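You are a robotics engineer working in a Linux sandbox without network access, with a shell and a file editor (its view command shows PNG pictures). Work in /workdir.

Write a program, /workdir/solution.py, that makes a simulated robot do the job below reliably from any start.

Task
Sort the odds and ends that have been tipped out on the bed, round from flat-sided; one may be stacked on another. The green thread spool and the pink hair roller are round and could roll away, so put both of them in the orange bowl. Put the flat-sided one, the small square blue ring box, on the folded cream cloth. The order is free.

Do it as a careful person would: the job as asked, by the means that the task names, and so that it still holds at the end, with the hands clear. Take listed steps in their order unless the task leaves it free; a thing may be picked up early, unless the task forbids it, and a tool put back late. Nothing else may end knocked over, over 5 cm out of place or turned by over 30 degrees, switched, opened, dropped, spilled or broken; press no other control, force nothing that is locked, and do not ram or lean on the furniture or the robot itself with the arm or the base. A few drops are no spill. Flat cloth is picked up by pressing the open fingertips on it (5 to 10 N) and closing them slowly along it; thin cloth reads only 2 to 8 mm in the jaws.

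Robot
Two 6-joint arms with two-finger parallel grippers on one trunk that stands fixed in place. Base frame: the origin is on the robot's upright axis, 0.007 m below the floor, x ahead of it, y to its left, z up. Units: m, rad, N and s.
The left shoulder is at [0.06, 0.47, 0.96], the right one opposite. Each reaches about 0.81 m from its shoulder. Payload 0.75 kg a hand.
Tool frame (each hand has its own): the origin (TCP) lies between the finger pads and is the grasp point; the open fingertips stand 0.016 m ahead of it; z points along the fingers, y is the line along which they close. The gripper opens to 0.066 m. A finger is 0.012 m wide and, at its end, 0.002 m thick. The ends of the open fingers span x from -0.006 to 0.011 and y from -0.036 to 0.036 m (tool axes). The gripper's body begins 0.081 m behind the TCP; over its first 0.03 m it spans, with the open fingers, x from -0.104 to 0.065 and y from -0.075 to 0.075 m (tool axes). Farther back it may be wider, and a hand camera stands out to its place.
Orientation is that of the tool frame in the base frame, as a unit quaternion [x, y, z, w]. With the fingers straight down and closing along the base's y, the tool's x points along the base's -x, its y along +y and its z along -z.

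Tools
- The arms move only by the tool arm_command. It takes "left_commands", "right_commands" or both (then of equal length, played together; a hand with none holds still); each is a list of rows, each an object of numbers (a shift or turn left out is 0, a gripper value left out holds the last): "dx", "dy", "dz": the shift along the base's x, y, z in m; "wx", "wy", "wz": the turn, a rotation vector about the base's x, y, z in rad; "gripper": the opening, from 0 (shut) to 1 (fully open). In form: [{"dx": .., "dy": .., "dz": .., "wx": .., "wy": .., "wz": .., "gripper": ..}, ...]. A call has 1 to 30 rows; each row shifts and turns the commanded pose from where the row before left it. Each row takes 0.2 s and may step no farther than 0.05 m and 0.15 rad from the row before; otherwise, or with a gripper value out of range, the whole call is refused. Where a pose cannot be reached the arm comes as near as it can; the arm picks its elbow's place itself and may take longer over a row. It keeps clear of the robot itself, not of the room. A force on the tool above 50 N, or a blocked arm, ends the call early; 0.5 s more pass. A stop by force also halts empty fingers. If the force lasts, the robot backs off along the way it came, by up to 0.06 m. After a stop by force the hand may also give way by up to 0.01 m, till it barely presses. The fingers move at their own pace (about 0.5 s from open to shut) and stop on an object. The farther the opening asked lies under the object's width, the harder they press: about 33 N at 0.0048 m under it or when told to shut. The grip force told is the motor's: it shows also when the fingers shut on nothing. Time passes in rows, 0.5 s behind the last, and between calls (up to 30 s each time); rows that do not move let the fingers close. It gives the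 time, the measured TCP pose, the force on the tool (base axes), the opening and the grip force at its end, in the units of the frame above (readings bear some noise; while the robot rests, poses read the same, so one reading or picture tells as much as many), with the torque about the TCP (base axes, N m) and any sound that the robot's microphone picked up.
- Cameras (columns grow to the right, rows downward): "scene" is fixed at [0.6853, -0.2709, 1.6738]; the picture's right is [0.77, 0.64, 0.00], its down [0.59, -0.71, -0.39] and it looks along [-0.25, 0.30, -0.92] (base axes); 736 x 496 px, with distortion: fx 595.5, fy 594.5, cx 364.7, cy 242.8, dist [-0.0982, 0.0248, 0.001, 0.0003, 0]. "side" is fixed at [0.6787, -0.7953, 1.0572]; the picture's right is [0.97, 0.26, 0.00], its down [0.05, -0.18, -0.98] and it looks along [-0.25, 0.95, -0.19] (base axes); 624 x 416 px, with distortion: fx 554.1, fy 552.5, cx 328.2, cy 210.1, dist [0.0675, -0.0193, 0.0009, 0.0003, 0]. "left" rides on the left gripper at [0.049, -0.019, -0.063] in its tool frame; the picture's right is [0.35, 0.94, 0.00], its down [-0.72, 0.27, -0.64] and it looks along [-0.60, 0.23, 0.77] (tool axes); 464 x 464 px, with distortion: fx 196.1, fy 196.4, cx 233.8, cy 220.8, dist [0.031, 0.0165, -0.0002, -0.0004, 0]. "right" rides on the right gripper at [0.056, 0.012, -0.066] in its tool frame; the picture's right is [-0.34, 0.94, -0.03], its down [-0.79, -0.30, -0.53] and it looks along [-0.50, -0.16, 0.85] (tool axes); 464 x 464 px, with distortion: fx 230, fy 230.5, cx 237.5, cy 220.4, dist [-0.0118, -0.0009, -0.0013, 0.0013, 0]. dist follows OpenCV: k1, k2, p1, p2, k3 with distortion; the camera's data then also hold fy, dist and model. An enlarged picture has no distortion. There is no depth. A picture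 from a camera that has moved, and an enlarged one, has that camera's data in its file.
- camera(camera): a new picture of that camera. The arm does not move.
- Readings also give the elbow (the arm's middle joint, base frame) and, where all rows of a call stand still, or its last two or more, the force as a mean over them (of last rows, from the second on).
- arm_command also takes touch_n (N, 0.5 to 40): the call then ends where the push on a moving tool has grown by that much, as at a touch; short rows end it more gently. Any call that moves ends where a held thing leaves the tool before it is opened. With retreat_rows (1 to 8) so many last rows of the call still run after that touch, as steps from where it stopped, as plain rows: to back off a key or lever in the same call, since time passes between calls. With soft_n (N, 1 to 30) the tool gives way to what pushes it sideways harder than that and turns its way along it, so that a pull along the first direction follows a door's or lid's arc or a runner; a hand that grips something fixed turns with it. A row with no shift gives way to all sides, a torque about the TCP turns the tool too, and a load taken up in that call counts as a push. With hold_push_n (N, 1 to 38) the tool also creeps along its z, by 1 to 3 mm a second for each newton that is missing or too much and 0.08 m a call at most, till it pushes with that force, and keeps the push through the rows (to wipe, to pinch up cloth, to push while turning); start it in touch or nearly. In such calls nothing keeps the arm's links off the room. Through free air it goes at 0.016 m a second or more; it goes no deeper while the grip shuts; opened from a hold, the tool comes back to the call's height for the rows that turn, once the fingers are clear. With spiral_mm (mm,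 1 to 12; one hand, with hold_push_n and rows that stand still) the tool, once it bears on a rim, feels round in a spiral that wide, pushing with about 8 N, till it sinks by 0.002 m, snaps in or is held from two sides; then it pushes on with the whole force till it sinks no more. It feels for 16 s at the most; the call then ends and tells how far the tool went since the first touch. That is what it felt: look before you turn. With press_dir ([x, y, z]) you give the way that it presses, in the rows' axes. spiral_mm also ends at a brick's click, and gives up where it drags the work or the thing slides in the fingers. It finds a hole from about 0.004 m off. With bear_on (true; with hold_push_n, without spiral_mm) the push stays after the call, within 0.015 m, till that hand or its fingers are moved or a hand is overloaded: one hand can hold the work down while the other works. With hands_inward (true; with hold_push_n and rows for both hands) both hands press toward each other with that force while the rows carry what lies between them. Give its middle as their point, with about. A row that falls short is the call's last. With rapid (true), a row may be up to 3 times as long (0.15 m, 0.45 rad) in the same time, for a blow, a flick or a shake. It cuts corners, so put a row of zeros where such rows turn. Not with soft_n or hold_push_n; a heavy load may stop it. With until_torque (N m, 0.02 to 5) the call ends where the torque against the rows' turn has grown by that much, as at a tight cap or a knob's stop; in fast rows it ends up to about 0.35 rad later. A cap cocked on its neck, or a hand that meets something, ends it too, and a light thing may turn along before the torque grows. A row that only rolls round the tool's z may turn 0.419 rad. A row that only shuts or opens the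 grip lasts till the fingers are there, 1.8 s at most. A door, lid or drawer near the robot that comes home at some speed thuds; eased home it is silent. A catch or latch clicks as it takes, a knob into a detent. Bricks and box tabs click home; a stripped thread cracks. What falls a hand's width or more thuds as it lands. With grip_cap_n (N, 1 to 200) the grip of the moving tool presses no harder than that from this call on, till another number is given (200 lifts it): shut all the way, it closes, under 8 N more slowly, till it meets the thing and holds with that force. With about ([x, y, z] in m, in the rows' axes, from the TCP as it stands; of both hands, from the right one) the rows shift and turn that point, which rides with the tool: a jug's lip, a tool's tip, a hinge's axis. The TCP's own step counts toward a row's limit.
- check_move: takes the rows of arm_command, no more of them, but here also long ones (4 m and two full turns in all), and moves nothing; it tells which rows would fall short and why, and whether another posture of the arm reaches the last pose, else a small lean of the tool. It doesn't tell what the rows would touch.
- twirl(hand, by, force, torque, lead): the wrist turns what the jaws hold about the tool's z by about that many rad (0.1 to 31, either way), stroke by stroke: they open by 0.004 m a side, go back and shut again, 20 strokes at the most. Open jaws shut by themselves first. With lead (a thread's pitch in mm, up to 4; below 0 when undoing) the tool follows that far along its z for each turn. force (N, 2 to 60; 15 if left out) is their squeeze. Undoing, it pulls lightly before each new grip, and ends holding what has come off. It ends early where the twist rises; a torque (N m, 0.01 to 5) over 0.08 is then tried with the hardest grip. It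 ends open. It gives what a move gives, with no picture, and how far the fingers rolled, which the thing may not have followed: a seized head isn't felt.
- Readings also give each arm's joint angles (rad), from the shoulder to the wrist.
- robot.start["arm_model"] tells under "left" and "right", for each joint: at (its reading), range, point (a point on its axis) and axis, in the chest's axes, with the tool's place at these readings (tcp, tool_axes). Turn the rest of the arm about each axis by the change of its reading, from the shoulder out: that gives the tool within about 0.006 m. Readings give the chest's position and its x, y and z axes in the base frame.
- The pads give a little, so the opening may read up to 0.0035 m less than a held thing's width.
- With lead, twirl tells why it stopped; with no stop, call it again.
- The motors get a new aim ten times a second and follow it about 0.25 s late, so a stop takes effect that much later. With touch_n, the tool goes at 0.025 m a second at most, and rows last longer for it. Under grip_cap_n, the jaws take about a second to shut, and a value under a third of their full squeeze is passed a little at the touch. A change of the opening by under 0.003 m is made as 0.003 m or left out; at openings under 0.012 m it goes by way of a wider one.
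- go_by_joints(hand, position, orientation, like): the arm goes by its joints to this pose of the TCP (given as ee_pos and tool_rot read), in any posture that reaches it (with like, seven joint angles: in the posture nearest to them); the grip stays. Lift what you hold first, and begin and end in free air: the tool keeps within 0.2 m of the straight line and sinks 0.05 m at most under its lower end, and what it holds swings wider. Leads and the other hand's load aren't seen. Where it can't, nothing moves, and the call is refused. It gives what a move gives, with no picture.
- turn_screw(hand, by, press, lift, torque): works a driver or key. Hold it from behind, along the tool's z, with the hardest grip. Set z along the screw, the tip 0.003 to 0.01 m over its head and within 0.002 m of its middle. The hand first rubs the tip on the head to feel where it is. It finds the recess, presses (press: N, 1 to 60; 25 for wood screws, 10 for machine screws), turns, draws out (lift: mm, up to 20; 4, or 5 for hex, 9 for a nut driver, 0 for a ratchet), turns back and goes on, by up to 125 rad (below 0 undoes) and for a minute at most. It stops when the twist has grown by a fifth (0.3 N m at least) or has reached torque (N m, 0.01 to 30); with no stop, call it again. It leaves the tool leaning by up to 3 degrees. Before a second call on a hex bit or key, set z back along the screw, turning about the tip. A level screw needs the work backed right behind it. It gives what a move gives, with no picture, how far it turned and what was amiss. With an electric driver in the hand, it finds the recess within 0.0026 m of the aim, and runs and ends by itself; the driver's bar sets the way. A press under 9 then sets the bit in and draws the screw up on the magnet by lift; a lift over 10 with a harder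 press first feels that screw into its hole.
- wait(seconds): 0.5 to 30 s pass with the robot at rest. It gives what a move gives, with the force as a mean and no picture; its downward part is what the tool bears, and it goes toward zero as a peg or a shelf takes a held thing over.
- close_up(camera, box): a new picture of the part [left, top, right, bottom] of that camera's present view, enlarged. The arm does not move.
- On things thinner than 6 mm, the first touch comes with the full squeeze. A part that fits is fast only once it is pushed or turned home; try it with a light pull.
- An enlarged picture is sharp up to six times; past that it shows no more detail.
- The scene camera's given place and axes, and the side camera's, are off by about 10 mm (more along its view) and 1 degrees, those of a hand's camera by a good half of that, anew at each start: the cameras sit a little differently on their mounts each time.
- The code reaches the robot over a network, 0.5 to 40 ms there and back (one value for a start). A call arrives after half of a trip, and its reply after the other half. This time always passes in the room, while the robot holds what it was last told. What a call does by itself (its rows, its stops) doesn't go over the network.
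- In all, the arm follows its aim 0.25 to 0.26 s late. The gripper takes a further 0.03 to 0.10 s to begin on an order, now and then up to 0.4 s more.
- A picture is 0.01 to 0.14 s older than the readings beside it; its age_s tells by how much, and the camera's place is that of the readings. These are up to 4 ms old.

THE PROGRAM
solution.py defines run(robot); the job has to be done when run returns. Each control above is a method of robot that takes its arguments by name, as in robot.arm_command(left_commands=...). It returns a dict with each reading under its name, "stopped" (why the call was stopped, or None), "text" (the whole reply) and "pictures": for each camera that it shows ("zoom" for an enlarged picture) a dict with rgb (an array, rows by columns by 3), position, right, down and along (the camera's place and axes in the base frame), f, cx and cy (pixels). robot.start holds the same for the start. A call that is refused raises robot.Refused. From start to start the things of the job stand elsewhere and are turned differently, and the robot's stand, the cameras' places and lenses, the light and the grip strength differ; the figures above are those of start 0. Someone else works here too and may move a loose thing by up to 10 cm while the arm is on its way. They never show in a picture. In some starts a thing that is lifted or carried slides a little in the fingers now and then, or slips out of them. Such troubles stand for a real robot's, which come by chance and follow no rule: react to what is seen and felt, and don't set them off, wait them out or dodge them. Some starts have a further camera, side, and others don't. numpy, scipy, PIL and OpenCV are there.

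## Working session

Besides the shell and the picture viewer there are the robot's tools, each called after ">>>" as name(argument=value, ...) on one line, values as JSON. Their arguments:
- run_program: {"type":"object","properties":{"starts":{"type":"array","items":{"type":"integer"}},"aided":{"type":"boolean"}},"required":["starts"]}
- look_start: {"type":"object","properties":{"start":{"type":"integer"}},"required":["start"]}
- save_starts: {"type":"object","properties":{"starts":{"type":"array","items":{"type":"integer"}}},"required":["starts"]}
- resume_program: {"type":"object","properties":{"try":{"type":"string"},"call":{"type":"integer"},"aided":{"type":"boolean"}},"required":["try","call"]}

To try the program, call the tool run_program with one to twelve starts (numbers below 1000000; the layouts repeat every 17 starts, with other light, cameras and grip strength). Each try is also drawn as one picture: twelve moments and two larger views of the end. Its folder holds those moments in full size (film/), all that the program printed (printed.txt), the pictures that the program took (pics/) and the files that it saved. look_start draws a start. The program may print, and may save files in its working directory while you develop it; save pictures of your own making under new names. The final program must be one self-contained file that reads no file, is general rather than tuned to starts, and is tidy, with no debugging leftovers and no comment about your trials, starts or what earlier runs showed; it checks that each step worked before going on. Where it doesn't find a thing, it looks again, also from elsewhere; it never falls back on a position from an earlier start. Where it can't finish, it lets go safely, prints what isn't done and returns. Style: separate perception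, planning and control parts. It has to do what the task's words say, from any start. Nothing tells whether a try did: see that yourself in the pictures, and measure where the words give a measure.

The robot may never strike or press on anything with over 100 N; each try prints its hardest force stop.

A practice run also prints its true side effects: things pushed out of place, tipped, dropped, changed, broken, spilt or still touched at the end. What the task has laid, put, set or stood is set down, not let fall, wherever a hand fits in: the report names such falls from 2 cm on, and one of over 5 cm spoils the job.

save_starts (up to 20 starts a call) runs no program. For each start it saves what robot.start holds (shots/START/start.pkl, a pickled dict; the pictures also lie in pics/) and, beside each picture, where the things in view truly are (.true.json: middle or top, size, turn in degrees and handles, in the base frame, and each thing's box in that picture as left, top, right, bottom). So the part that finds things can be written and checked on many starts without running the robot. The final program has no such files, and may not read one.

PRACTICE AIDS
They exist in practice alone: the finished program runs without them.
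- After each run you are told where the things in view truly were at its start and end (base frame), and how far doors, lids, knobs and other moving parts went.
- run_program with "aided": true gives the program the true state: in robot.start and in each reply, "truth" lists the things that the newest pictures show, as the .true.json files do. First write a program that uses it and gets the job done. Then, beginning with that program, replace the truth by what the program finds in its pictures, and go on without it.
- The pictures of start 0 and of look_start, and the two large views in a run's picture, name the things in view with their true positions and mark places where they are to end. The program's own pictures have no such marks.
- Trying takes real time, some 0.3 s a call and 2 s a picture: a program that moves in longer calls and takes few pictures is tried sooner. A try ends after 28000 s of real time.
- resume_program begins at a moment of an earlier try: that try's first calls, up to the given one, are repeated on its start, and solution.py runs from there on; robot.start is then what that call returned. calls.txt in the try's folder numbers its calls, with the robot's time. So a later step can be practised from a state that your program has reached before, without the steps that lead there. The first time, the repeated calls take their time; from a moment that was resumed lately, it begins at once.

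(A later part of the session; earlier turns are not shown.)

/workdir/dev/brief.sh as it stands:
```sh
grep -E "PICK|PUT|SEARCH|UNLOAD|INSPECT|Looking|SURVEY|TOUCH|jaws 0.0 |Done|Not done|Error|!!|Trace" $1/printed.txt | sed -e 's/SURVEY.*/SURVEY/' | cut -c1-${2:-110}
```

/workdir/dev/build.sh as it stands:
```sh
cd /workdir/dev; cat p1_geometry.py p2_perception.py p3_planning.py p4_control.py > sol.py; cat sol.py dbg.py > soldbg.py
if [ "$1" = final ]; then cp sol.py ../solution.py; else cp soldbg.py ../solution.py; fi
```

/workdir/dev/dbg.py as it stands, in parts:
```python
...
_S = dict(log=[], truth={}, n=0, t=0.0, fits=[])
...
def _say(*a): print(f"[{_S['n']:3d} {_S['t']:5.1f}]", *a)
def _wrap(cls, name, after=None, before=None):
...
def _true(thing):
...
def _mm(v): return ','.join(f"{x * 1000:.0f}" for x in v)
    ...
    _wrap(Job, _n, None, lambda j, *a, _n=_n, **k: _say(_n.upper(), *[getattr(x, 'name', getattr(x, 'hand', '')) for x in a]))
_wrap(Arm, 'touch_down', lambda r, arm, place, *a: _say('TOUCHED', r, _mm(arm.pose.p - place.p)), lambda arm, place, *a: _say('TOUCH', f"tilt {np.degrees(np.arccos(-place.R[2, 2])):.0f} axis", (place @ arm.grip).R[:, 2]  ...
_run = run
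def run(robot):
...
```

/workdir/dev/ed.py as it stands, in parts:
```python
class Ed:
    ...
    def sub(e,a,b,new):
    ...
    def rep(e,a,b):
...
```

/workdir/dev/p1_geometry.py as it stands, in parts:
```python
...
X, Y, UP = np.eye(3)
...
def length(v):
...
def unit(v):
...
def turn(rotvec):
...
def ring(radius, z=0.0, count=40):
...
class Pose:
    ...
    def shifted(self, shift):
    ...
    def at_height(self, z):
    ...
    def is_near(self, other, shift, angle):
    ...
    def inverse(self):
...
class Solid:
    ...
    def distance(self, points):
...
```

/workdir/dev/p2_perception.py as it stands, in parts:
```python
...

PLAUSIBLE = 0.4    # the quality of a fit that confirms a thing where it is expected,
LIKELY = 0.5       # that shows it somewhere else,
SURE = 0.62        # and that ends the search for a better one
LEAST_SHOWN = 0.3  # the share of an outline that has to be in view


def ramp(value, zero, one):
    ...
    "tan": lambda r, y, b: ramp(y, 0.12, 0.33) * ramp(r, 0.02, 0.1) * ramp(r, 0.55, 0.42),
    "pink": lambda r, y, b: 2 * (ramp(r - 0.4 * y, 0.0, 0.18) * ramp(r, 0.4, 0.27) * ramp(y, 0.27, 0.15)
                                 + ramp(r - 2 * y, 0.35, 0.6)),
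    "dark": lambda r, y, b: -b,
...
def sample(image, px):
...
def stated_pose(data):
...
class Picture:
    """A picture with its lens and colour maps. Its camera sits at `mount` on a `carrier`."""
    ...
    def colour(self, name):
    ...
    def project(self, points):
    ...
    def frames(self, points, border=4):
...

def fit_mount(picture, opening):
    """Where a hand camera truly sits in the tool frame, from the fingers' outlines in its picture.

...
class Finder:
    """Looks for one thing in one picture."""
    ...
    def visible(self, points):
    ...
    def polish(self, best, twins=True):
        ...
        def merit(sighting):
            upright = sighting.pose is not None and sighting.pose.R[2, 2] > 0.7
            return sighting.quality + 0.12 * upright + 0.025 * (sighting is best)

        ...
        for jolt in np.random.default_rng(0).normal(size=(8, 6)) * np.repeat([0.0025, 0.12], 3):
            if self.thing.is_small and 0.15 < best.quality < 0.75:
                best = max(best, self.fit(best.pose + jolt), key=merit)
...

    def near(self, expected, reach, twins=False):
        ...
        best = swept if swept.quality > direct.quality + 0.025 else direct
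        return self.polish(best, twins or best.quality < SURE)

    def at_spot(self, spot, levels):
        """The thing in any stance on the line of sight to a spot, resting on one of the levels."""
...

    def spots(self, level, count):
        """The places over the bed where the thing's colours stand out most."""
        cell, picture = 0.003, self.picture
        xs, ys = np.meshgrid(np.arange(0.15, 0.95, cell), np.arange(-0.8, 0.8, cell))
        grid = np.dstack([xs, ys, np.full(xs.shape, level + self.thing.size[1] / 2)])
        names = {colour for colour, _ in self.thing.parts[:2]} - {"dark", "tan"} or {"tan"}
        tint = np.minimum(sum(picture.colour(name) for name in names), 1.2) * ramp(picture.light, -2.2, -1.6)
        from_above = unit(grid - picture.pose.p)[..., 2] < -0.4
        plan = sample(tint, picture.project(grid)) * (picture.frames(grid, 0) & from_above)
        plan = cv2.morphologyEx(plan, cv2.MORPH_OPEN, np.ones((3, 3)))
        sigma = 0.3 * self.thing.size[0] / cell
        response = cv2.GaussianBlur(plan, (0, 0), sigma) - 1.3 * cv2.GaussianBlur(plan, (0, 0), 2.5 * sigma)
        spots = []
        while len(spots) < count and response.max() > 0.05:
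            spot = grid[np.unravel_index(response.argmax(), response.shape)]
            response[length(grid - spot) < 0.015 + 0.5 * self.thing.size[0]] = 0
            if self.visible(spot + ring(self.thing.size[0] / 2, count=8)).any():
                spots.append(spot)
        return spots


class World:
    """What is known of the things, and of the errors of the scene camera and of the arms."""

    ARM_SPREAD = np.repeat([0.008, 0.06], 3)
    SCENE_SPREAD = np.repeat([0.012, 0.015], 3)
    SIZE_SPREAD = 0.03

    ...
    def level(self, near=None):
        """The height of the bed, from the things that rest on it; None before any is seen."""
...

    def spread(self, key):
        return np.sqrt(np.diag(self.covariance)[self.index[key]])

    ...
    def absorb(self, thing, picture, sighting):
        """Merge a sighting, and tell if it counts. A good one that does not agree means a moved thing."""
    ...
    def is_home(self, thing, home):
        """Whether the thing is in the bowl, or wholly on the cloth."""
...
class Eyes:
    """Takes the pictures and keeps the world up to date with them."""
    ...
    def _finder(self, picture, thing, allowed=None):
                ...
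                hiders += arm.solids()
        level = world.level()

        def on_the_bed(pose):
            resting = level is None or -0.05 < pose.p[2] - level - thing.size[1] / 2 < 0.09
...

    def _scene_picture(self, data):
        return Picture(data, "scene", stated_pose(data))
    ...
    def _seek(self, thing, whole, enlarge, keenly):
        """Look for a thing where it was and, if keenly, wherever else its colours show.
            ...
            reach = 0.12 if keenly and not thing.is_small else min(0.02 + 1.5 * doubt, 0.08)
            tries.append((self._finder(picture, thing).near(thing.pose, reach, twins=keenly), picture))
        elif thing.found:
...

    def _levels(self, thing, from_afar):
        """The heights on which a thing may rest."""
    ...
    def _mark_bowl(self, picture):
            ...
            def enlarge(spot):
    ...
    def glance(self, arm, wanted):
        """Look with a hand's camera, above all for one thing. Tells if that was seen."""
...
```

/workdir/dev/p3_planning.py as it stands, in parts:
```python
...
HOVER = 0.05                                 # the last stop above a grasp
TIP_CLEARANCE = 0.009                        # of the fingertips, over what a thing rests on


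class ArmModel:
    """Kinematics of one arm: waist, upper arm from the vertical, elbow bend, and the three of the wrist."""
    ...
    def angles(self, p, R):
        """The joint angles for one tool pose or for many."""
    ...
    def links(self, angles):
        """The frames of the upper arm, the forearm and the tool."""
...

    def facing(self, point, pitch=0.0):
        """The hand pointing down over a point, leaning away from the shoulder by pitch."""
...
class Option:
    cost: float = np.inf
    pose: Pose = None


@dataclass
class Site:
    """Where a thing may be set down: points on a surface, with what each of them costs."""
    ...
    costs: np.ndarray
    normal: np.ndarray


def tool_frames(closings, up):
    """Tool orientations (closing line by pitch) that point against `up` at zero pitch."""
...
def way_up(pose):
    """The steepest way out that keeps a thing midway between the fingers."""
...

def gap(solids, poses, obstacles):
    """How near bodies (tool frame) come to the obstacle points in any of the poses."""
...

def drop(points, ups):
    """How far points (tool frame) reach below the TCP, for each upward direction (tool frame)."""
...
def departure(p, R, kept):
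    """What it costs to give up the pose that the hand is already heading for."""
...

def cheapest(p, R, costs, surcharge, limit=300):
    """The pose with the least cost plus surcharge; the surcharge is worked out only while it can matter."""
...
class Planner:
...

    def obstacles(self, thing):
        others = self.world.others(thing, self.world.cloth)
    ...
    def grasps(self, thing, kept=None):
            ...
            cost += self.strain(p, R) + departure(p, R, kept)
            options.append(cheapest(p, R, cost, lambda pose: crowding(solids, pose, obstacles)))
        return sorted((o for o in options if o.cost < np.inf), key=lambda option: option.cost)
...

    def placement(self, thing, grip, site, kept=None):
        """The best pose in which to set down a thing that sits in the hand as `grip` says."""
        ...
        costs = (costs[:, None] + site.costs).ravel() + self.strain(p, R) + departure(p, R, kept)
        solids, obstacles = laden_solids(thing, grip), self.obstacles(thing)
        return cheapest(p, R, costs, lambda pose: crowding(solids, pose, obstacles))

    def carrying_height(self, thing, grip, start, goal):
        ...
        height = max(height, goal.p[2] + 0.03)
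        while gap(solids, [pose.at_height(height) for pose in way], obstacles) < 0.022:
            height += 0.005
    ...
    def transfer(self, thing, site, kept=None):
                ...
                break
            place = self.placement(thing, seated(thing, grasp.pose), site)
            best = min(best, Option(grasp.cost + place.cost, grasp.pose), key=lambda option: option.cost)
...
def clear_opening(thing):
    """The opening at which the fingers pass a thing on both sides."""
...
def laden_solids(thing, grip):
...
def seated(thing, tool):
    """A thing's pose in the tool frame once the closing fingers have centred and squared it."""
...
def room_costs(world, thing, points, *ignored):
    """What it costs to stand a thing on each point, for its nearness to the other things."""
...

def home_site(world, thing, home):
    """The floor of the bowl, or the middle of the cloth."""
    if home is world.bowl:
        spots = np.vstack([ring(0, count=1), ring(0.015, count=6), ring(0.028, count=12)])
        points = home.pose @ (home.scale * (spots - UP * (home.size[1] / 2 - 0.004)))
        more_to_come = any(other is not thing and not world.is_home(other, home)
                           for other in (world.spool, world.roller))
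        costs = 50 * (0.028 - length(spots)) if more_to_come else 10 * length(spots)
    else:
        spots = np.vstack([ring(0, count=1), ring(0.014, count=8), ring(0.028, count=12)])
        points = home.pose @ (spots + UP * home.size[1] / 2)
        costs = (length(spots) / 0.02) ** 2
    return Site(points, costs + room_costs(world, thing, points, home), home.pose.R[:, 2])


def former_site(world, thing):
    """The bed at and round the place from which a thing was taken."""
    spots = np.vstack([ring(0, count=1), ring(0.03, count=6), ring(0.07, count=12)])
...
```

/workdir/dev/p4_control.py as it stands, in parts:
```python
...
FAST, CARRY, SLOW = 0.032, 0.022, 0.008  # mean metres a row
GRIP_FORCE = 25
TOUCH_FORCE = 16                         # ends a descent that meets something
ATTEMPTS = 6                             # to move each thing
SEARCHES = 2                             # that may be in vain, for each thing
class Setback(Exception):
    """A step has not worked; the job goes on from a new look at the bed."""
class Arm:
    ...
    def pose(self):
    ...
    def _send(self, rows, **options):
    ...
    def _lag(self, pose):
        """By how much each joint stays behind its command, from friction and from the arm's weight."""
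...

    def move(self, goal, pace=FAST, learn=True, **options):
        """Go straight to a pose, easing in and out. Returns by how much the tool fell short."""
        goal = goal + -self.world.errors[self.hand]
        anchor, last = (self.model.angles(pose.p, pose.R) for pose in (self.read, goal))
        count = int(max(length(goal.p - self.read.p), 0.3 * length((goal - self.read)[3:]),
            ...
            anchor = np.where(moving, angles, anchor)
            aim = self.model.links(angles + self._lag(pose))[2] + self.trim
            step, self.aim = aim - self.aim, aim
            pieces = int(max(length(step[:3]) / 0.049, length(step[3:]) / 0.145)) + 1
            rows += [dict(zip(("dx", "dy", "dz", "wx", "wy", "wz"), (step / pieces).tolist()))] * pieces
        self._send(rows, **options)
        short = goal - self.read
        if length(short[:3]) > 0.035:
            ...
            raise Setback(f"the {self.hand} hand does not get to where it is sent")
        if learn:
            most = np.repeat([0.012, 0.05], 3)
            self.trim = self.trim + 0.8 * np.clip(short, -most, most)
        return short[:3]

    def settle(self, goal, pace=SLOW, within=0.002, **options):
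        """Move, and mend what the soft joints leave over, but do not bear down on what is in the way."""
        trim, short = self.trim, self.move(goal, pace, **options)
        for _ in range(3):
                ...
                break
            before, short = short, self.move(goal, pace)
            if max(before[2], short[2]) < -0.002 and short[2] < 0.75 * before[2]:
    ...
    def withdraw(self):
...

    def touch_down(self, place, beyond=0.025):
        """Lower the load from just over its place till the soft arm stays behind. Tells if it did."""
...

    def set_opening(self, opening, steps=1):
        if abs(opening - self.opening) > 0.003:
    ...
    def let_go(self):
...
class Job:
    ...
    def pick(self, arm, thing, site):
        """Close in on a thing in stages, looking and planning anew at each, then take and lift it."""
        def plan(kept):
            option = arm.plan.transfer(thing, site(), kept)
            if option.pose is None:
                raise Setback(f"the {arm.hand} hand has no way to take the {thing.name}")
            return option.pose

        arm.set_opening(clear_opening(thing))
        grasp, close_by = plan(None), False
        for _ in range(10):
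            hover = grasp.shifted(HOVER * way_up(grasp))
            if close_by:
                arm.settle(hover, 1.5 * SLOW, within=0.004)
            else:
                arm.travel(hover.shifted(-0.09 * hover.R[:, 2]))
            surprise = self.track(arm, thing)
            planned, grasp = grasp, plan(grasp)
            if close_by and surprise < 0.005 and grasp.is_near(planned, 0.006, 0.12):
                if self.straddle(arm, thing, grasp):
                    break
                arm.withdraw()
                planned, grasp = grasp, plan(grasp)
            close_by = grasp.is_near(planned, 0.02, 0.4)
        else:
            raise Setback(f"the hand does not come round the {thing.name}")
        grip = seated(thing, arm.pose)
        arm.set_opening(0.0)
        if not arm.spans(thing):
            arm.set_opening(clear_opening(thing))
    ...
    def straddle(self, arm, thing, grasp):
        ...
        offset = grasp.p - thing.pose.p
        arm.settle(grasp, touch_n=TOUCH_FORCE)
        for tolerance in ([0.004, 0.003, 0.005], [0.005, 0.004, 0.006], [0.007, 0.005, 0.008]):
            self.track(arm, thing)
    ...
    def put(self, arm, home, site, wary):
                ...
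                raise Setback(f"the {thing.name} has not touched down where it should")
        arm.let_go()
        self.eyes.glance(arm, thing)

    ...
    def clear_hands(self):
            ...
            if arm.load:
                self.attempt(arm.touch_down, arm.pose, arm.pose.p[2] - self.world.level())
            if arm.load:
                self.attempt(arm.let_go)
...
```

```bash
cd /workdir/dev; cat ed.py; python - <<'E'
from ed import Ed
with Ed('p2_perception.py') as e:
    e.rep('''    "pink": lambda r, y, b: 2 * (ramp(r - 0.4 * y, 0.0, 0.18) * ramp(r, 0.4, 0.27) * ramp(y, 0.27, 0.15)
                                 + ramp(r - 2 * y, 0.35, 0.6)),''','''    "pink": lambda r, y, b: 2 * (ramp(r - 0.4 * y, 0.0, 0.18) * ramp(r, 0.4, 0.27) * ramp(y, 0.27, 0.15)
                                 + ramp(r - 2 * y, 0.35, 0.6)) * ramp(b, -1.3, -0.8),''')
    e.sub('    def spots(self, level, count):','class World:','''    def spots(self, level, count):
        """The places over the bed where the thing's colours stand out most, with sharp edges about."""
        cell, picture, width = 0.003, self.picture, self.thing.size[0]
        xs, ys = np.meshgrid(np.arange(0.15, 0.95, cell), np.arange(-0.8, 0.8, cell))
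        grid = np.dstack([xs, ys, np.full(xs.shape, level + self.thing.size[1] / 2)])
        px = picture.project(grid)
        names = {colour for colour, _ in self.thing.parts[:2]} - {"dark", "tan"} or {"tan"}
        tint = np.minimum(sum(picture.colour(name) for name in names), 1.2) * ramp(picture.light, -2.2, -1.6)
        from_above = unit(grid - picture.pose.p)[..., 2] < -0.4
        plan = sample(np.sqrt(tint), px) * (picture.frames(grid, 0) & from_above)
        plan = cv2.morphologyEx(plan, cv2.MORPH_OPEN, np.ones((3, 3)))
        if self.thing.is_small:
            plan[plan > 0.5] *= self.visible(grid[plan > 0.5])

        def blur(image, widths):
            return cv2.GaussianBlur(image, (0, 0), widths * width / cell)

        edges = ramp(length(cv2.Laplacian(sample(np.log(picture.rgb + 30), px), -1)), 0.03, 0.12)
        response = (blur(plan, 0.3) - 1.3 * blur(plan, 0.75)) * np.sqrt(blur(edges, 0.4) * width / 0.02)
        spots = []
        while len(spots) < count and response.max() > 0.02:
            spots.append(grid[np.unravel_index(response.argmax(), response.shape)])
            response[length(grid - spots[-1]) < 0.015 + 0.5 * width] = 0
        return spots


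''')
E
sh build.sh; time python t8.py
```

```text
class Ed:
    def __init__(e,f): e.f=f;e.s=open(f).read()
    def __enter__(e): return e
    def __exit__(e,t,*a):
        if t is None: open(e.f,'w').write(e.s)
    def sub(e,a,b,new):
        i=e.s.index(a);j=e.s.index(b,i) if b else len(e.s);e.s=e.s[:i]+new+e.s[j:]
    def rep(e,a,b):
        assert e.s.count(a)==1,(a,e.s.count(a));e.s=e.s.replace(a,b)
s1 ller2 | s2 ller1 | s4 ller1 | s7 ller1 | s8 ller4 | s9 ller3 | s11 ller12 | s13 ller5 | s14 ller1 | s17 ller1 | s19 ller1 | s23 ller1 | s25 ller1 | s36 ller4 | s42 ller8 | s53 corkX | s1001 ller2 | s1002 llerX | s1003 ller12 | s500007 ller10 | s500008 ller7 | 05_0:43 ller1 | 05_0:277 ller*1 | 05_0:338 ller*1 | 05_0:371 ller*1 | 05_2:5 ller1 | 05_2:41 ller1 | 05_2:70 ller*1 | 05_2:113 ller*1 | 05_29:84 ller1 | 05_29:147 ller1 | 05_29:282 ller1 | 05_29:326 ller1 | 05_29:364 ller1 | 05_29:393 ller1 | 05_44:103 ller*2 | 05_44:202 ller*2 | 06_1:5 ller1 | 06_1:52 ller3 | 06_1:73 llerX corkX | 06_1:95 ller3 | 06_1:118 llerX corkX | 06_1:138 ller2 | 06_1:178 ller4 | 06_1:213 ller*2 | 06_13:5 ller5 | 06_13:48 ller9 | 06_13:94 ller*1 | 06_13:135 ller*1 | 06_29:39 pool1 | 06_42:5 ller5 | 06_42:70 ller9 | 06_42:152 ller1 | 06_42:175 ller11 | 06_42:213 ller*1 | 06_44:36 ller1 | 06_44:85 ller1 | 06_44:113 ller1 | 06_44:537 ller1 | 06_44:565 ller2 | 06_8:5 ller3 | 06_8:123 ller*1 | 06_8:157 ller*2 | 06_9:5 ller2
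real	0m26.224s
user	0m43.588s
sys	0m3.097s
```

```bash
cd /workdir/dev; cat > t9.py <<'E'
from t8 import *
import sys
ims=[]
for nm in sys.argv[1:]:
    name,d,T=[x for x in D if x[0]==nm][0];P=S.Picture(d,'scene',S.stated_pose(d));w=S.World();e=S.Eyes(None,w,{'right':A()})
    e._seek(w.bowl,P,lambda s:P,True);e._mark_bowl(P)
    sp=e._finder(P,w.roller).spots(w.level(),8);im=np.ascontiguousarray(d['rgb']).copy();m=cv2.cvtColor((np.clip(P.colour('pink'),0,1.2)*210).astype(np.uint8),cv2.COLOR_GRAY2RGB)
    for k,x in enumerate(sp):
        u=tuple(P.project(x).astype(int).tolist());cv2.circle(im,u,12,(0,255,0));cv2.putText(im,str(k),(u[0]+12,u[1]),0,.6,(255,255,0),2)
    ims+=[cv2.resize(x,(500,340),interpolation=cv2.INTER_AREA) for x in (im,m)]
grid(ims[::2]+ims[1::2],len(ims)//2,'a.png')
E
python t9.py s1002 s1003 06_42:175
```

```text
(no output)
```

View /workdir/view/a.png

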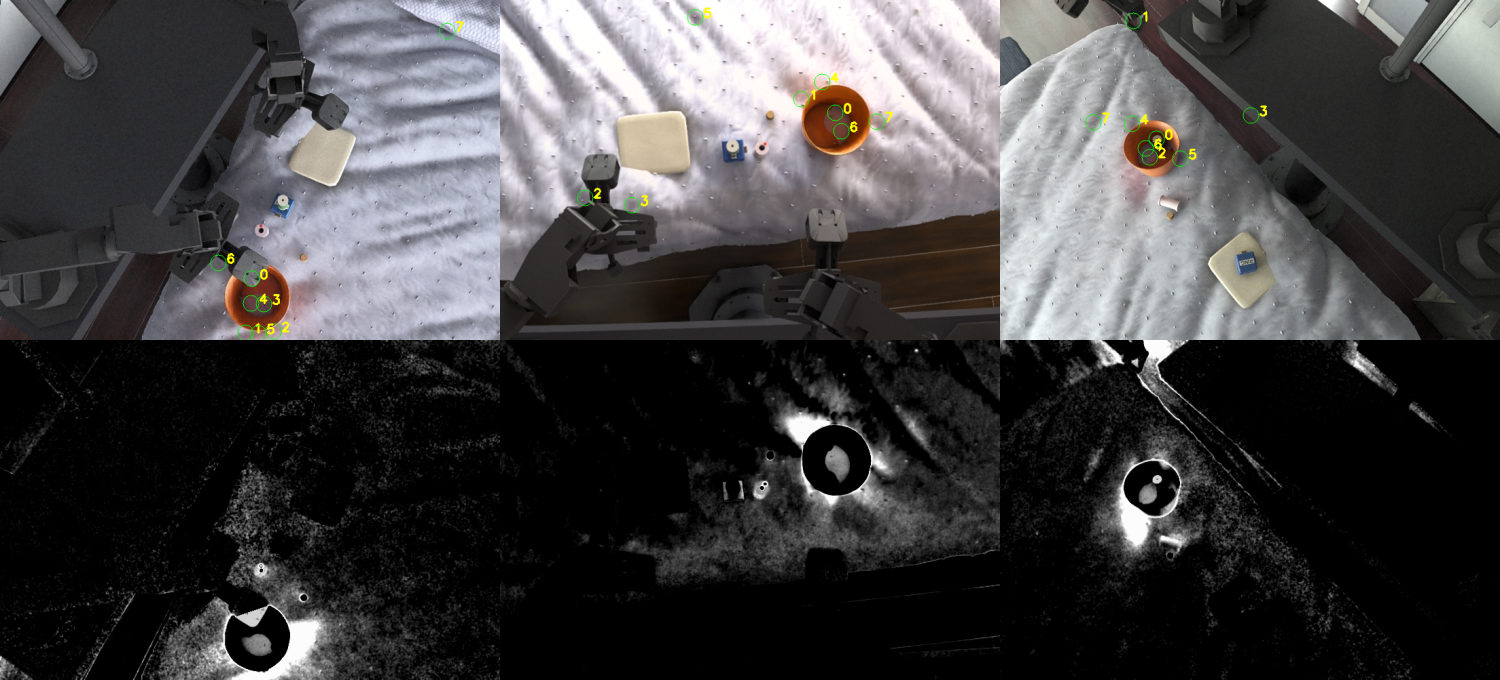

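```bash
cd /workdir/dev; python - <<'E'
from ed import Ed
with Ed('p2_perception.py') as e:
    e.sub('    def spots(self, level, count):','class World:','''    def spots(self, level, count):
        """The places over the bed where the thing's colours stand out most, with edges all round."""
        picture, width = self.picture, self.thing.size[0]
        cell = max(0.003, width / 16)
        xs, ys = np.meshgrid(np.arange(0.15, 0.95, cell), np.arange(-0.8, 0.8, cell))
        grid = np.dstack([xs, ys, np.full(xs.shape, level + self.thing.size[1] / 2)])
        px = picture.project(grid)
        names = {colour for colour, _ in self.thing.parts[:2]} - {"dark", "tan"} or {"tan"}
        tint = np.minimum(sum(picture.colour(name) for name in names), 1.2) * ramp(picture.light, -2.2, -1.6)
        from_above = unit(grid - picture.pose.p)[..., 2] < -0.4
        plan = sample(tint, px) * (picture.frames(grid, 0) & from_above)
        plan = cv2.morphologyEx(plan, cv2.MORPH_OPEN, np.ones((3, 3)))
        sigma = 0.3 * width / cell
        response = cv2.GaussianBlur(plan, (0, 0), sigma) - 0.8 * cv2.GaussianBlur(plan, (0, 0), 2.5 * sigma)
        if self.thing.is_small:
            response *= enclosure(sample(np.log(picture.rgb + 30), px), int(0.6 * max(self.thing.size) / cell))
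        spots = []
        while len(spots) < count and response.max() > 0.01:
            spot = grid[np.unravel_index(response.argmax(), response.shape)]
            response[length(grid - spot) < 0.015 + 0.5 * width] = 0
            if self.visible(spot + ring(width / 2, count=8)).any():
                spots.append(spot)
        return spots


''')
    e.rep('''def fit_mount(picture, opening):''','''def enclosure(image, reach):
    """For each pixel, how fully there are edges on all sides of it within so many pixels."""
    slope = np.hypot(length(cv2.Sobel(image, -1, 1, 0)), length(cv2.Sobel(image, -1, 0, 1))) / 8
    edges, sides = ramp(slope - cv2.medianBlur(slope, 5) / 2, 0.02, 0.07), []
    for way in ring(reach, count=12)[:, :2]:
        ray = cv2.line(np.zeros((2 * reach + 1,) * 2, np.uint8), (reach, reach),
                       np.round(reach + way).astype(int).tolist(), 1)
        sides.append(cv2.dilate(edges, ray))
    return cv2.GaussianBlur(np.sort(sides, 0)[:5].mean(0), (0, 0), 2)


def fit_mount(picture, opening):''')
E
sh build.sh; time python t8.py
```

```text
s0 ller1 | s3 ller1 | s9 ller1 | s11 ller1 pool1 | s13 ller1 | s15 pool1 cork1 | s17 ller1 | s36 ller2 | s40 cork1 | s53 ller1 corkX | s1002 ller2 | s1003 ller2 | s500007 pool1 | 05_0:5 ller1 | 05_0:43 ller1 | 05_0:277 ller*1 | 05_0:338 ller*2 | 05_0:371 ller*2 | 05_2:70 ller*1 | 05_2:113 ller*1 | 05_29:84 ller1 | 05_29:326 ller1 | 05_29:393 ller1 | 06_1:73 llerX corkX | 06_1:118 llerX corkX | 06_1:213 ller*2 | 06_13:5 ller1 | 06_13:48 ller2 | 06_29:39 pool6 | 06_3:5 ller1 | 06_3:40 ller1 pool*2 | 06_3:72 ller*1 pool*3 | 06_3:106 ller*1 pool*3 | 06_42:70 ller1 | 06_42:152 ller1 | 06_42:175 ller1 | 06_44:85 ller10 | 06_8:123 ller*1 | 06_8:157 ller*1 | 06_9:5 ller2 | 06_9:99 ller*1 | 06_9:135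 ller*1
real	0m25.423s
user	0m40.957s
sys	0m2.433s
```

```bash
cd /workdir/dev; python - <<'E'
from ed import Ed
with Ed('p2_perception.py') as e:
    e.sub('PLAUSIBLE = 0.4 ','LEAST_SHOWN','''PLAUSIBLE = 0.4    # the quality of a fit that confirms a thing where it is expected,
LIKELY = 0.5       # that shows it somewhere else,
SURE = 0.74        # and that ends the search for a better one
FAMILIAR = 0.12    # what it adds to the quality that a thing is where it was, or upright
''')
    e.rep('return sighting.quality + 0.12 * upright','return sighting.quality + FAMILIAR * upright')
    e.rep('0.15 < best.quality < 0.75:','0.15 < best.quality < SURE:')
    e.rep('twins or best.quality < SURE)','twins or best.quality + FAMILIAR < SURE)')
    e.sub('''        level = world.level()

        def on_the_bed''','    def _scene_picture','''        return Finder(picture, thing, hiders, allowed or partial(world.may_rest, thing, picture.pose.p))

''')
    e.rep('''    def spread(self, key):''','''    def may_rest(self, thing, eye, pose):
        """Whether a thing that is seen in this pose can be resting on the bed or on another thing."""
        if not thing.is_small and pose.R[2, 2] < 0.95:
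            return False
        if self.level() is None:
            return True
        stacks = [other.size[1] for other in (self.box, self.spool, self.roller) if other is not thing
                  and (other.pose is None or length((other.pose.p - pose.p)[:2]) < other.size[0])]
        slack = 0.022 + 0.05 * length(pose.p - eye)
        return -slack < (pose @ thing.skin)[:, 2].min() - self.level(pose.p) < slack + max(stacks, default=0)

    def spread(self, key):''')
    e.sub('''            tries.append((self._finder(picture, thing).near(''','    def _levels','''            sighting = self._finder(picture, thing).near(thing.pose, reach, twins=keenly)
            tries.append((sighting.quality + FAMILIAR * (sighting.quality > PLAUSIBLE), picture, sighting))
        elif thing.found:
            return None
        from_afar = whole.source == "scene"
        if keenly and (thing.is_small or from_afar or not thing.found):
            levels = self._levels(thing, from_afar)
            for spot in self._finder(whole, thing).spots(levels[0], 8 if thing.grip else 3):
                if not any(merit > SURE for merit, *_ in tries):
                    picture = enlarge(spot)
                    sighting = self._finder(picture, thing).at_spot(spot, levels)
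                    tries.append((sighting.quality, picture, sighting))
        return bool(tries) and world.absorb(thing, *max(tries, key=lambda t: t[0])[1:])

''')
with Ed('p3_planning.py') as e:
    e.rep('''# of the fingertips, over what a thing rests on
''','''# of the fingertips, over what a thing rests on
RISES = (0.0, 0.008, 0.016, 0.03, 0.06)      # the heights at which the way down to a pose is checked,
FALL_COSTS = (0.0, 5.0, 8.0, 18.0, np.inf)   # and what it costs to let go there, if the hand fits no lower
''')
    e.rep('''    def facing(self, point, pitch=0.0):''','''    def drawn_in(self, pose, margin):
        """The pose, brought as much nearer as it takes to stay so far short of full stretch."""
        wrist = pose.p - self.hand * pose.R[:, 2] - self.shoulder
        return pose.shifted(unit(wrist) * min(0.0, self.upper + self.fore - margin - length(wrist)))

    def facing(self, point, pitch=0.0):''')
    e.rep('''    cost: float = np.inf
    pose: Pose = None
''','''    cost: float = np.inf
    pose: Pose = None
    rise: float = 0.0  # how far over the pose the hand has to stop
''')
    e.rep('''    normal: np.ndarray

''','''    normal: np.ndarray
    depth: float = 0.02  # how far under the seen surface the hand may feel for it

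''')
    e.sub('def gap(solids','def drop(','''def gaps(solids, poses, obstacles):
    """How near bodies (tool frame) come to the obstacle points in each of the poses."""
    points = np.array([pose.inverse() @ obstacles for pose in poses])
    near = (np.abs(points - [-0.025, 0, -0.04]) < [0.12, 0.1, 0.125]).all(-1)
    distances = np.full(near.shape, np.inf)
    distances[near] = np.min([solid.distance(points[near]) for solid in solids], 0)
    return distances.min(1, initial=np.inf)


def crowding(solids, pose, obstacles):
    """What it costs to bring bodies (tool frame) past the obstacle points, down to each rise over a pose."""
    room = gaps(solids, [pose.shifted(rise * way_up(pose)) for rise in RISES], obstacles)
    room = np.minimum.accumulate(room[::-1])[::-1]
    return np.where(room > -0.006, 6 * (np.maximum(0.015 - room, 0) / 0.012) ** 2, np.inf)


''')
    e.sub('def cheapest(','    def obstacles','''def cheapest(p, R, costs, solids, obstacles, rise_costs=(0.0,), limit=200):
    """The pose with the least cost plus crowding; that is worked out only while it can matter."""
    best = Option()
    for k in np.argsort(costs)[:limit]:
        if costs[k] >= best.cost:
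            break
        pose = Pose(p[k], R[k])
        for rise, cost, crowd in zip(RISES, rise_costs, crowding(solids, pose, obstacles)):
            best = min(best, Option(costs[k] + cost + crowd, pose, rise), key=lambda option: option.cost)
    return best


class Planner:
    """Chooses the poses of one arm."""

    def __init__(self, world, hand, model):
        self.world, self.hand, self.model = world, hand, model
        self.failed = []  # poses that have not worked

    def strain(self, p, R):
        error = self.world.errors[self.hand]
        distrust = sum(3 * ramp(departure(p, R, pose), 1.2, 0.0) for pose in self.failed)
        return self.model.strain(p - error[:3], turn(-error[3:]) @ R) + distrust

''')
    e.rep('cheapest(p, R, cost, lambda pose: crowding(solids, pose, obstacles))','cheapest(p, R, cost, solids, obstacles)')
    e.rep('def placement(self, thing, grip, site, kept=None):','def placement(self, thing, grip, site, kept=None, limit=1500):')
    e.rep('''        solids, obstacles = laden_solids(thing, grip), self.obstacles(thing)
        return cheapest(p, R, costs, lambda pose: crowding(solids, pose, obstacles))''','''        return cheapest(p, R, costs, laden_solids(thing, grip), self.obstacles(thing), FALL_COSTS, limit)''')
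    e.rep('while gap(solids, [pose.at_height(height) for pose in way], obstacles) < 0.022:','while gaps(solids, [pose.at_height(height) for pose in way], obstacles).min() < 0.022:')
    e.rep('seated(thing, grasp.pose), site)','seated(thing, grasp.pose), site, limit=200)')
    e.rep('''else 10 * length(spots)
''','''else 10 * length(spots)
''')
    e.sub('def home_site(','def former_site','''def home_site(world, thing, home):
    """The floor of the bowl, or the middle of the cloth, which is too soft to be felt."""
    if home is world.bowl:
        spots = np.vstack([ring(0, count=1), ring(0.015, count=8), ring(0.028, count=12)])
        points = home.pose @ (home.scale * (spots - UP * (home.size[1] / 2 - 0.004)))
        more_to_come = any(other is not thing and not world.is_home(other, home)
                           for other in (world.spool, world.roller))
        costs = 50 * (0.028 - length(spots)) if more_to_come else 10 * length(spots)
    else:
        spots = np.vstack([ring(0, count=1), ring(0.014, count=8), ring(0.028, count=12)])
        points = home.pose @ (spots + UP * home.size[1] / 2)
        costs = (length(spots) / 0.02) ** 2
    depth = 0.014 if home is world.bowl else 0.004
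    return Site(points, costs + room_costs(world, thing, points, home), home.pose.R[:, 2], depth)


''')
with Ed('p4_control.py') as e:
    e.rep('''TOUCH_FORCE = 16                         # ends a descent that meets something
''','''COARSE, FINE = 0.012, 0.004              # metres a step, when feeling the way down
''')
    e.rep('''    def move(self, goal, pace=FAST, learn=True, **options):''','''    def move(self, goal, pace=FAST, learning=0.8):''')
    e.rep('''        goal = goal + -self.world.errors[self.hand]
''','''        goal = self.model.drawn_in(goal + -self.world.errors[self.hand], 0.005)
''')
    e.rep('''aim = self.model.links(angles + self._lag(pose))[2] + self.trim
''','''aim = self.model.drawn_in(self.model.links(angles + self._lag(pose))[2] + self.trim, 0.002)
''')
    e.rep('''        self._send(rows, **options)
        short''','''        self._send(rows)
        short''')
    e.rep('''        if learn:
            most = np.repeat([0.012, 0.05], 3)
            self.trim = self.trim + 0.8 * np.clip(short, -most, most)
''','''        most = np.repeat([0.012, 0.05], 3)
        self.trim = self.trim + learning * np.clip(short, -most, most)
''')
    e.rep('within=0.002, **options):','within=0.002):')
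    e.rep('self.move(goal, pace, **options)','self.move(goal, pace)')
    e.sub('    def touch_down(','    def set_opening','''    def lower(self, goal, step):
        """Go down to a pose in steps, but stop where the soft arm stays behind. Tells if the way was free."""
        start, least = self.pose, np.inf
        for share in np.linspace(0, 1, int(length(goal.p - start.p) / step + 1.8))[1:]:
            lag = -self.move(start + share * (goal - start), SLOW, learning=np.r_[0.3, 0.3, np.zeros(4)])[2]
            least = min(least, lag)
            if lag - least > 0.003 + 0.4 * step:
                return False
        return True

''')
    e.rep('''                    break
                arm.withdraw()
''','''                    break
                arm.plan.failed.append(grasp)
                arm.withdraw()
''')
    e.rep('''            arm.set_opening(clear_opening(thing))
            raise Setback''','''            arm.plan.failed.append(grasp)
            arm.set_opening(clear_opening(thing))
            raise Setback''')
    e.rep('''        arm.settle(grasp, touch_n=TOUCH_FORCE)
''','''        if not arm.lower(grasp, COARSE):
            return False
''')
    e.sub('''        def plan(kept):
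            option = arm.plan.placement''','        arm.let_go()\n','''        def plan(kept):
            option = arm.plan.placement(thing, arm.grip, site(), kept)
            if option.pose is None:
                raise Setback(f"the {arm.hand} hand has no way to set the {thing.name} down")
            return option.pose, option.rise

        self.eyes.glance(arm, home)
        (place, rise), close_by = plan(None), False
        for _ in range(8):
            if not close_by:
                self.carry(arm, place)
            elif not arm.lower(place.shifted(UP * max(0.02, rise)), COARSE):
                arm.plan.failed.append(place)
                raise Setback(f"something is in the way of the {thing.name}")
            if self.eyes.glance(arm, None if close_by else home) is False and wary:
                raise Setback(f"the {home.name} is not where it was")
            planned, (place, rise) = place, plan(place)
            if close_by and place.is_near(planned, 0.01, 0.2):
                break
            close_by = place.is_near(planned, 0.015, 0.3)
        else:
            raise Setback(f"the place for the {thing.name} does not stay put")
        touched = not arm.lower(place.shifted(UP * (rise or -site().depth)), FINE)
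        if wary and touched and arm.pose.p[2] - place.p[2] > rise + 0.012:
            arm.plan.failed.append(place)
            raise Setback(f"the {thing.name} has touched down too early")
''')
    e.rep('''                self.attempt(arm.touch_down, arm.pose, arm.pose.p[2] - self.world.level())
''','''                self.attempt(arm.lower, arm.pose.at_height(self.world.level()), COARSE)
''')
with Ed('dbg.py') as e:
    e.sub("_wrap(Arm, 'touch_down'",'_run = run','''_wrap(Arm, 'lower', lambda r, arm, goal, step: (step < .005 or not r) and _say('TOUCHED' if step < .005 else 'BLOCKED', not r, _mm(arm.pose.p - goal.p), *(['load at', _mm((arm.pose @ arm.grip).p), 'axis', _mm((arm.pose @ arm.grip).R[:, 2] / 10), f"tilt {np.degrees(np.arccos(-goal.R[2, 2])):.0f}"] if arm.load else [])))
def _pl(r, pl, thing, grip, *a, **k):
    if 'limit' not in k: _say('  place', round(float(r.cost), 1), '' if r.pose is None else f"{_mm(r.pose.p)} rise {r.rise} gap {_mm(np.minimum(gaps(laden_solids(thing, grip), [r.pose.shifted(UP * r.rise)], pl.obstacles(thing)), .099))} q {np.degrees(pl.model.angles(r.pose.p, r.pose.R)).round()}", f"cpu {_S['dt']:.1f}")
_wrap(Planner, 'placement', _pl)
''')
E
sed -i 's/SURVEY|TOUCH|/SURVEY|TOUCH|BLOCKED|BAD|/' brief.sh
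sh build.sh; export OMP_NUM_THREADS=1; time python t4.py 44 0 42 | grep -v "see scene"
```

```text
== 44
[  0   0.0] SURVEY [-0.  0. -0.  0.  0.  0.] cpu 9.7
[  0   0.0]   plan right thread spool 18.0 tilt 28 q [54. 75. 27.  6. 50. 15.] cpu 2.8
[  0   0.0]   plan left thread spool inf  cpu 0.6
thread spool right bowl
[  0   0.0]   plan right hair roller 15.0 tilt 20 q [48. 72. 45. -1. 42. 14.] cpu 3.7
[  0   0.0]   plan left hair roller inf  cpu 0.4
hair roller right bowl
[  0   0.0]   plan right ring box inf  cpu 0.1
[  0   0.0]   plan left ring box 0.0 tilt 4 q [-46.  70.  50.   4.  60.   4.] cpu 0.1
ring box left cloth
== 0
[  0   0.0] SURVEY [ 0.  0.  0.  0.  0. -0.] cpu 10.1
[  0   0.0]   plan right thread spool 5.9 tilt 40 q [45. 78. 30.  7. 32. 24.] cpu 1.2
[  0   0.0]   plan left thread spool inf  cpu 0.3
[  0   0.0]   plan left thread spool inf  cpu 0.2
thread spool right bowl
[  0   0.0]   plan right hair roller 10.7 tilt 35 q [41. 76. 44. 14. 26. 12.] cpu 1.2
[  0   0.0]   plan left hair roller inf  cpu 0.1
[  0   0.0]   plan left hair roller inf  cpu 0.1
hair roller right bowl
[  0   0.0]   plan right ring box inf  cpu 0.0
[  0   0.0]   plan right ring box inf  cpu 0.0
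[  0   0.0]   plan left ring box 4.4 tilt 31 q [-36.  78.  39. -27.  40.  66.] cpu 0.2
ring box left cloth
== 42
[  0   0.0]    MISS hair roller [0.45, 0.19, 0.42, 0.2, 0.45, 0.13, 0.14, 0.11]
[  0   0.0] SURVEY [ 0. -0.  0. -0. -0.  0.] cpu 14.4
[  0   0.0]   plan right thread spool 1.4 tilt 20 q [ 45.  72.  33.  -4.  95. -15.] cpu 3.1
[  0   0.0]   plan left thread spool inf  cpu 0.2
thread spool right bowl
[  0   0.0]   plan right ring box 73.0 tilt 40 q [  30.   59.   86.   72.   37. -115.] cpu 0.5
[  0   0.0]   plan right ring box 76.8 tilt 40 q [  30.   59.   86.   72.   37. -115.] cpu 0.5
[  0   0.0]   plan left ring box inf  cpu 0.0
ring box right cloth
real	0m51.116s
user	0m49.594s
sys	0m0.249s
```

```bash
cd /workdir/dev; export OMP_NUM_THREADS=1; python -m cProfile -s cumtime rp.py 006_start42 5 5 | grep -E "see|MISS|SURVEY|soldbg" | head -32 | cut -c1-130; SZ=450 python v.py rep_start42 8 10 15
```

```text
[  5   0.0]    see scene bowl   q0.95 p 445,-358,727 z -9,-6,99 s1.00 err 5,-14,0 MOVED 
[  5   0.0]    see scene  spool q0.90 p 429,-126,767 z 15,22,96 s1.00 err -2,-17,-5 MOVED 
[  5   0.0]    see scene ng box q0.83 p 433,-123,711 z -5,3,100 s1.00 err 3,-14,-13 MOVED 
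[  5   0.0]    see scene cloth  q0.72 p 495,64,724 z -1,3,100 s1.00 err 6,-12,16 MOVED 
[  5   0.0]    see scene roller q0.51 p 513,-221,679 z 46,-89,2 s1.00 err 3,-19,-32 MOVED 
[  5   0.0]    see scene cork   q0.91 p 539,-194,682 z -5,9,99 s1.00 err 6,-18,-22 MOVED 
[  5   0.0] SURVEY [ 0. -0.  0. -0. -0.  0.] cpu 9.8
     52/7    0.004    0.000   11.956    1.708 soldbg.py:1645(g)
        1    0.000    0.000   10.210   10.210 soldbg.py:846(survey)
        6    0.002    0.000   10.149    1.691 soldbg.py:809(_seek)
       15    0.020    0.001    9.054    0.604 soldbg.py:603(at_spot)
      167    0.181    0.001    5.794    0.035 soldbg.py:530(fit)
      435    0.482    0.001    3.228    0.007 soldbg.py:563(sweep)
       15    0.000    0.000    2.925    0.195 soldbg.py:493(best_of)
      102    0.001    0.000    2.924    0.029 soldbg.py:612(<genexpr>)
    17515    2.290    0.000    2.892    0.000 soldbg.py:342(project)
       15    0.004    0.000    2.878    0.192 soldbg.py:582(polish)
     1610    0.165    0.000    2.371    0.001 soldbg.py:509(contour)
     1199    0.063    0.000    1.871    0.002 soldbg.py:503(visible)
        3    0.000    0.000    1.740    0.580 soldbg.py:861(calibrate)
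    40070    0.933    0.000    1.698    0.000 soldbg.py:114(hides)
        3    0.060    0.020    1.628    0.543 soldbg.py:447(fit_mount)
     1053    0.054    0.000    1.389    0.001 soldbg.py:460(seen)
     1319    0.331    0.000    1.315    0.001 soldbg.py:400(find_edges)
     1610    0.053    0.000    1.267    0.001 soldbg.py:388(outlines)
     3159    0.122    0.000    1.194    0.000 soldbg.py:462(<genexpr>)
    15202    0.020    0.000    1.055    0.000 soldbg.py:273(sample)
     5439    0.128    0.000    1.031    0.000 soldbg.py:368(__init__)
     3760    0.015    0.000    0.651    0.000 soldbg.py:407(profile)
    15040    0.236    0.000    0.605    0.000 soldbg.py:408(<genexpr>)
       15    0.000    0.000    0.559    0.037 soldbg.py:852(enlarge)
       11    0.000    0.000    0.558    0.051 soldbg.py:797(_close_up)
```

View /workdir/view/a.png

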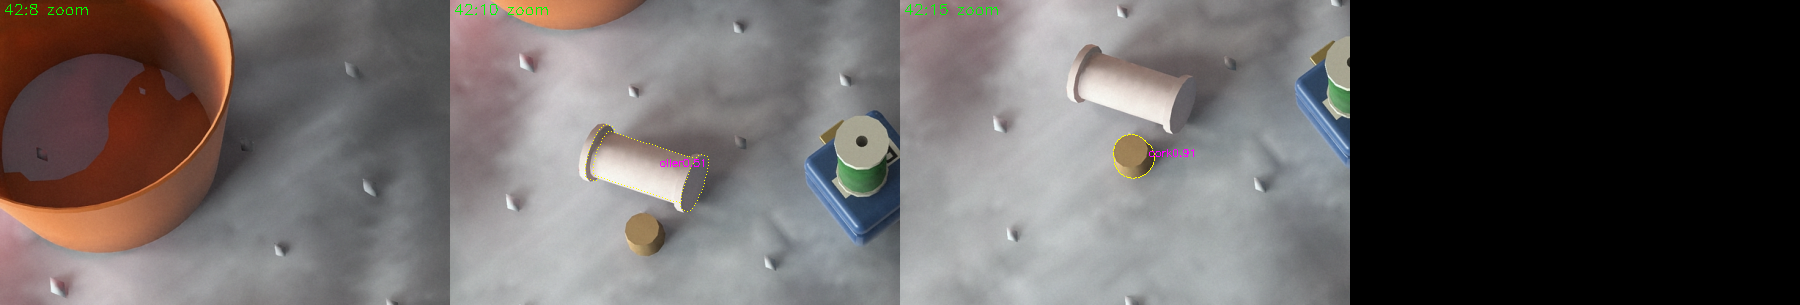

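```bash
cd /workdir/dev; cat > mkfits.py <<'E'
# collect (picture, world, thing, guess, true?) cases by replaying runs
import rp,copy,io,contextlib,sys,pickle,numpy as np,cv2
from multiprocessing import Pool
S=rp.S;cv2.setNumThreads(1)
def one(run):
    cases=[];count={}
    seek=S.Eyes._seek
    def light(p):
        p=copy.copy(p);p.maps={};p.rgb=p.rgb.astype(np.float16);p.light=p.light.astype(np.float16);p.chroma=p.chroma.astype(np.float16);return p
    def spy(e,thing,whole,enlarge,keenly):
        r=seek(e,thing,whole,enlarge,keenly);w=e.world
        if thing not in (w.roller,w.spool) or not thing.found: return r
        key=thing.name,whole.source=='scene';count[key]=count.get(key,0)+1
        if count[key]%(2 if key[1] else 4)!=1: return r
        t=S._true(thing)
        if t is None or S.length(t-thing.pose.p)>.045: return r
        if r is not None:
            p=enlarge(thing.pose.p);f=e._finder(p,thing);cases.append((f'{run[9:]}:{p.n}',light(p),thing.name,f.hiders,copy.deepcopy(w),thing.pose,True))
        lv=e._levels(thing,key[1]);best=[]
        for spot in e._finder(whole,thing).spots(lv[0],4):
            if S.length((spot-thing.pose.p)[:2])<.045: continue
            p=enlarge(spot);f=e._finder(p,thing);s=f.at_spot(spot,lv)
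            if s.pose and S.length((s.pose.p-thing.pose.p)[:2])>.035: best.append((s.quality,(f'{run[9:]}:{p.n}',light(p),thing.name,f.hiders,copy.deepcopy(w),s.pose,False)))
        if best: cases.append(max(best,key=lambda b:b[0])[1])
        return r
    S.Eyes._seek=spy
    with contextlib.redirect_stdout(io.StringIO()): rp.replay(run,[(0,230)])
    S.Eyes._seek=seek
    pickle.dump(cases,open(f'/tmp/cases_{run}.pkl','wb'));return len(cases)
if __name__=='__main__':
    with Pool(2) as p: print(p.map(one,sys.argv[1:],1))
E
export OMP_NUM_THREADS=1; time python mkfits.py 006_start1 006_start3 006_start8 006_start9 006_start13 006_start29 006_start42 006_start44; du -sh /tmp/cases_* | tail -3; free -g
```

```text
[52, 26, 34, 25, 34, 47, 38, 32]
98M	/tmp/cases_006_start44.pkl
114M	/tmp/cases_006_start8.pkl
81M	/tmp/cases_006_start9.pkl
               total        used        free      shared  buff/cache   available
Mem:               3           0           2           0           1           3
Swap:              0           0           0
real	6m17.553s
user	11m23.076s
sys	0m4.315s
```

```bash
cd /workdir/dev; cat > evfits.py <<'E'
import sys,pickle,glob,numpy as np,cv2,os
import soldbg as S
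from sheet import grid
from functools import partial
from multiprocessing import Pool
cv2.setNumThreads(1)
def one(f):
    out=[]
    for name,p,tn,hiders,w,pose,true in pickle.load(open(f,'rb')):
        p.rgb,p.light,p.chroma=(a.astype(np.float32) for a in (p.rgb,p.light,p.chroma))
        old=[t for t in w.things if t.name==tn][0];t={'thread spool':S.make_spool,'hair roller':S.make_roller}[tn]();t.scale=old.scale
        F=S.Finder(p,t,hiders,partial(w.may_rest,old,p.pose.p));s=F.near(pose,.01) if true else F.polish(F.fit(pose))
        P=s.pose or pose;c=p.project(P.p);k=50/(.03*p.pixels_per_metre(P.p))
        im=cv2.warpAffine(p.rgb,np.float32([[k,0,75-k*c[0]],[0,k,75-k*c[1]]]),(150,150)).astype(np.uint8)
        for u in (p.project(F.contour(P)[0][::3])-c)*k+75: cv2.circle(im,tuple(np.round(u).astype(int).tolist()),0,(255,255,0))
        cv2.putText(im,f'{name} {s.quality:.2f}',(2,12),0,.42,(0,255,0) if true else (255,0,255));out.append((tn,true,s.quality,im));p.maps=p.rgb=p.light=p.chroma=None
    return out
if __name__=='__main__':
    with Pool(2) as p: R=sum(p.map(one,sorted(glob.glob('/tmp/cases_*')),1),[])
    ims=[]
    for tn in ('hair roller','thread spool'):
        for true in (True,False):
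            L=sorted([r for r in R if r[:2]==(tn,true)],key=lambda r:r[2]*(1 if true else -1));q=np.array([r[2] for r in L])
            print(tn,true,len(q),' '.join('%.2f'%x for x in q[:14]),'med %.2f'%np.median(q));ims+=[r[3] for r in L[:9]]
    grid(ims,9,'a.png')
E
export OMP_NUM_THREADS=1; time python evfits.py
```

```text
hair roller True 63 0.52 0.53 0.53 0.54 0.55 0.55 0.55 0.62 0.63 0.63 0.64 0.66 0.67 0.68 med 0.79
hair roller False 89 0.76 0.64 0.58 0.56 0.52 0.46 0.45 0.45 0.45 0.45 0.44 0.43 0.43 0.43 med 0.29
thread spool True 56 0.34 0.65 0.66 0.68 0.68 0.69 0.72 0.75 0.77 0.77 0.78 0.78 0.78 0.78 med 0.87
thread spool False 80 0.67 0.59 0.52 0.47 0.45 0.43 0.43 0.41 0.41 0.41 0.40 0.39 0.38 0.38 med 0.27
real	0m23.552s
user	0m42.906s
sys	0m0.995s
```

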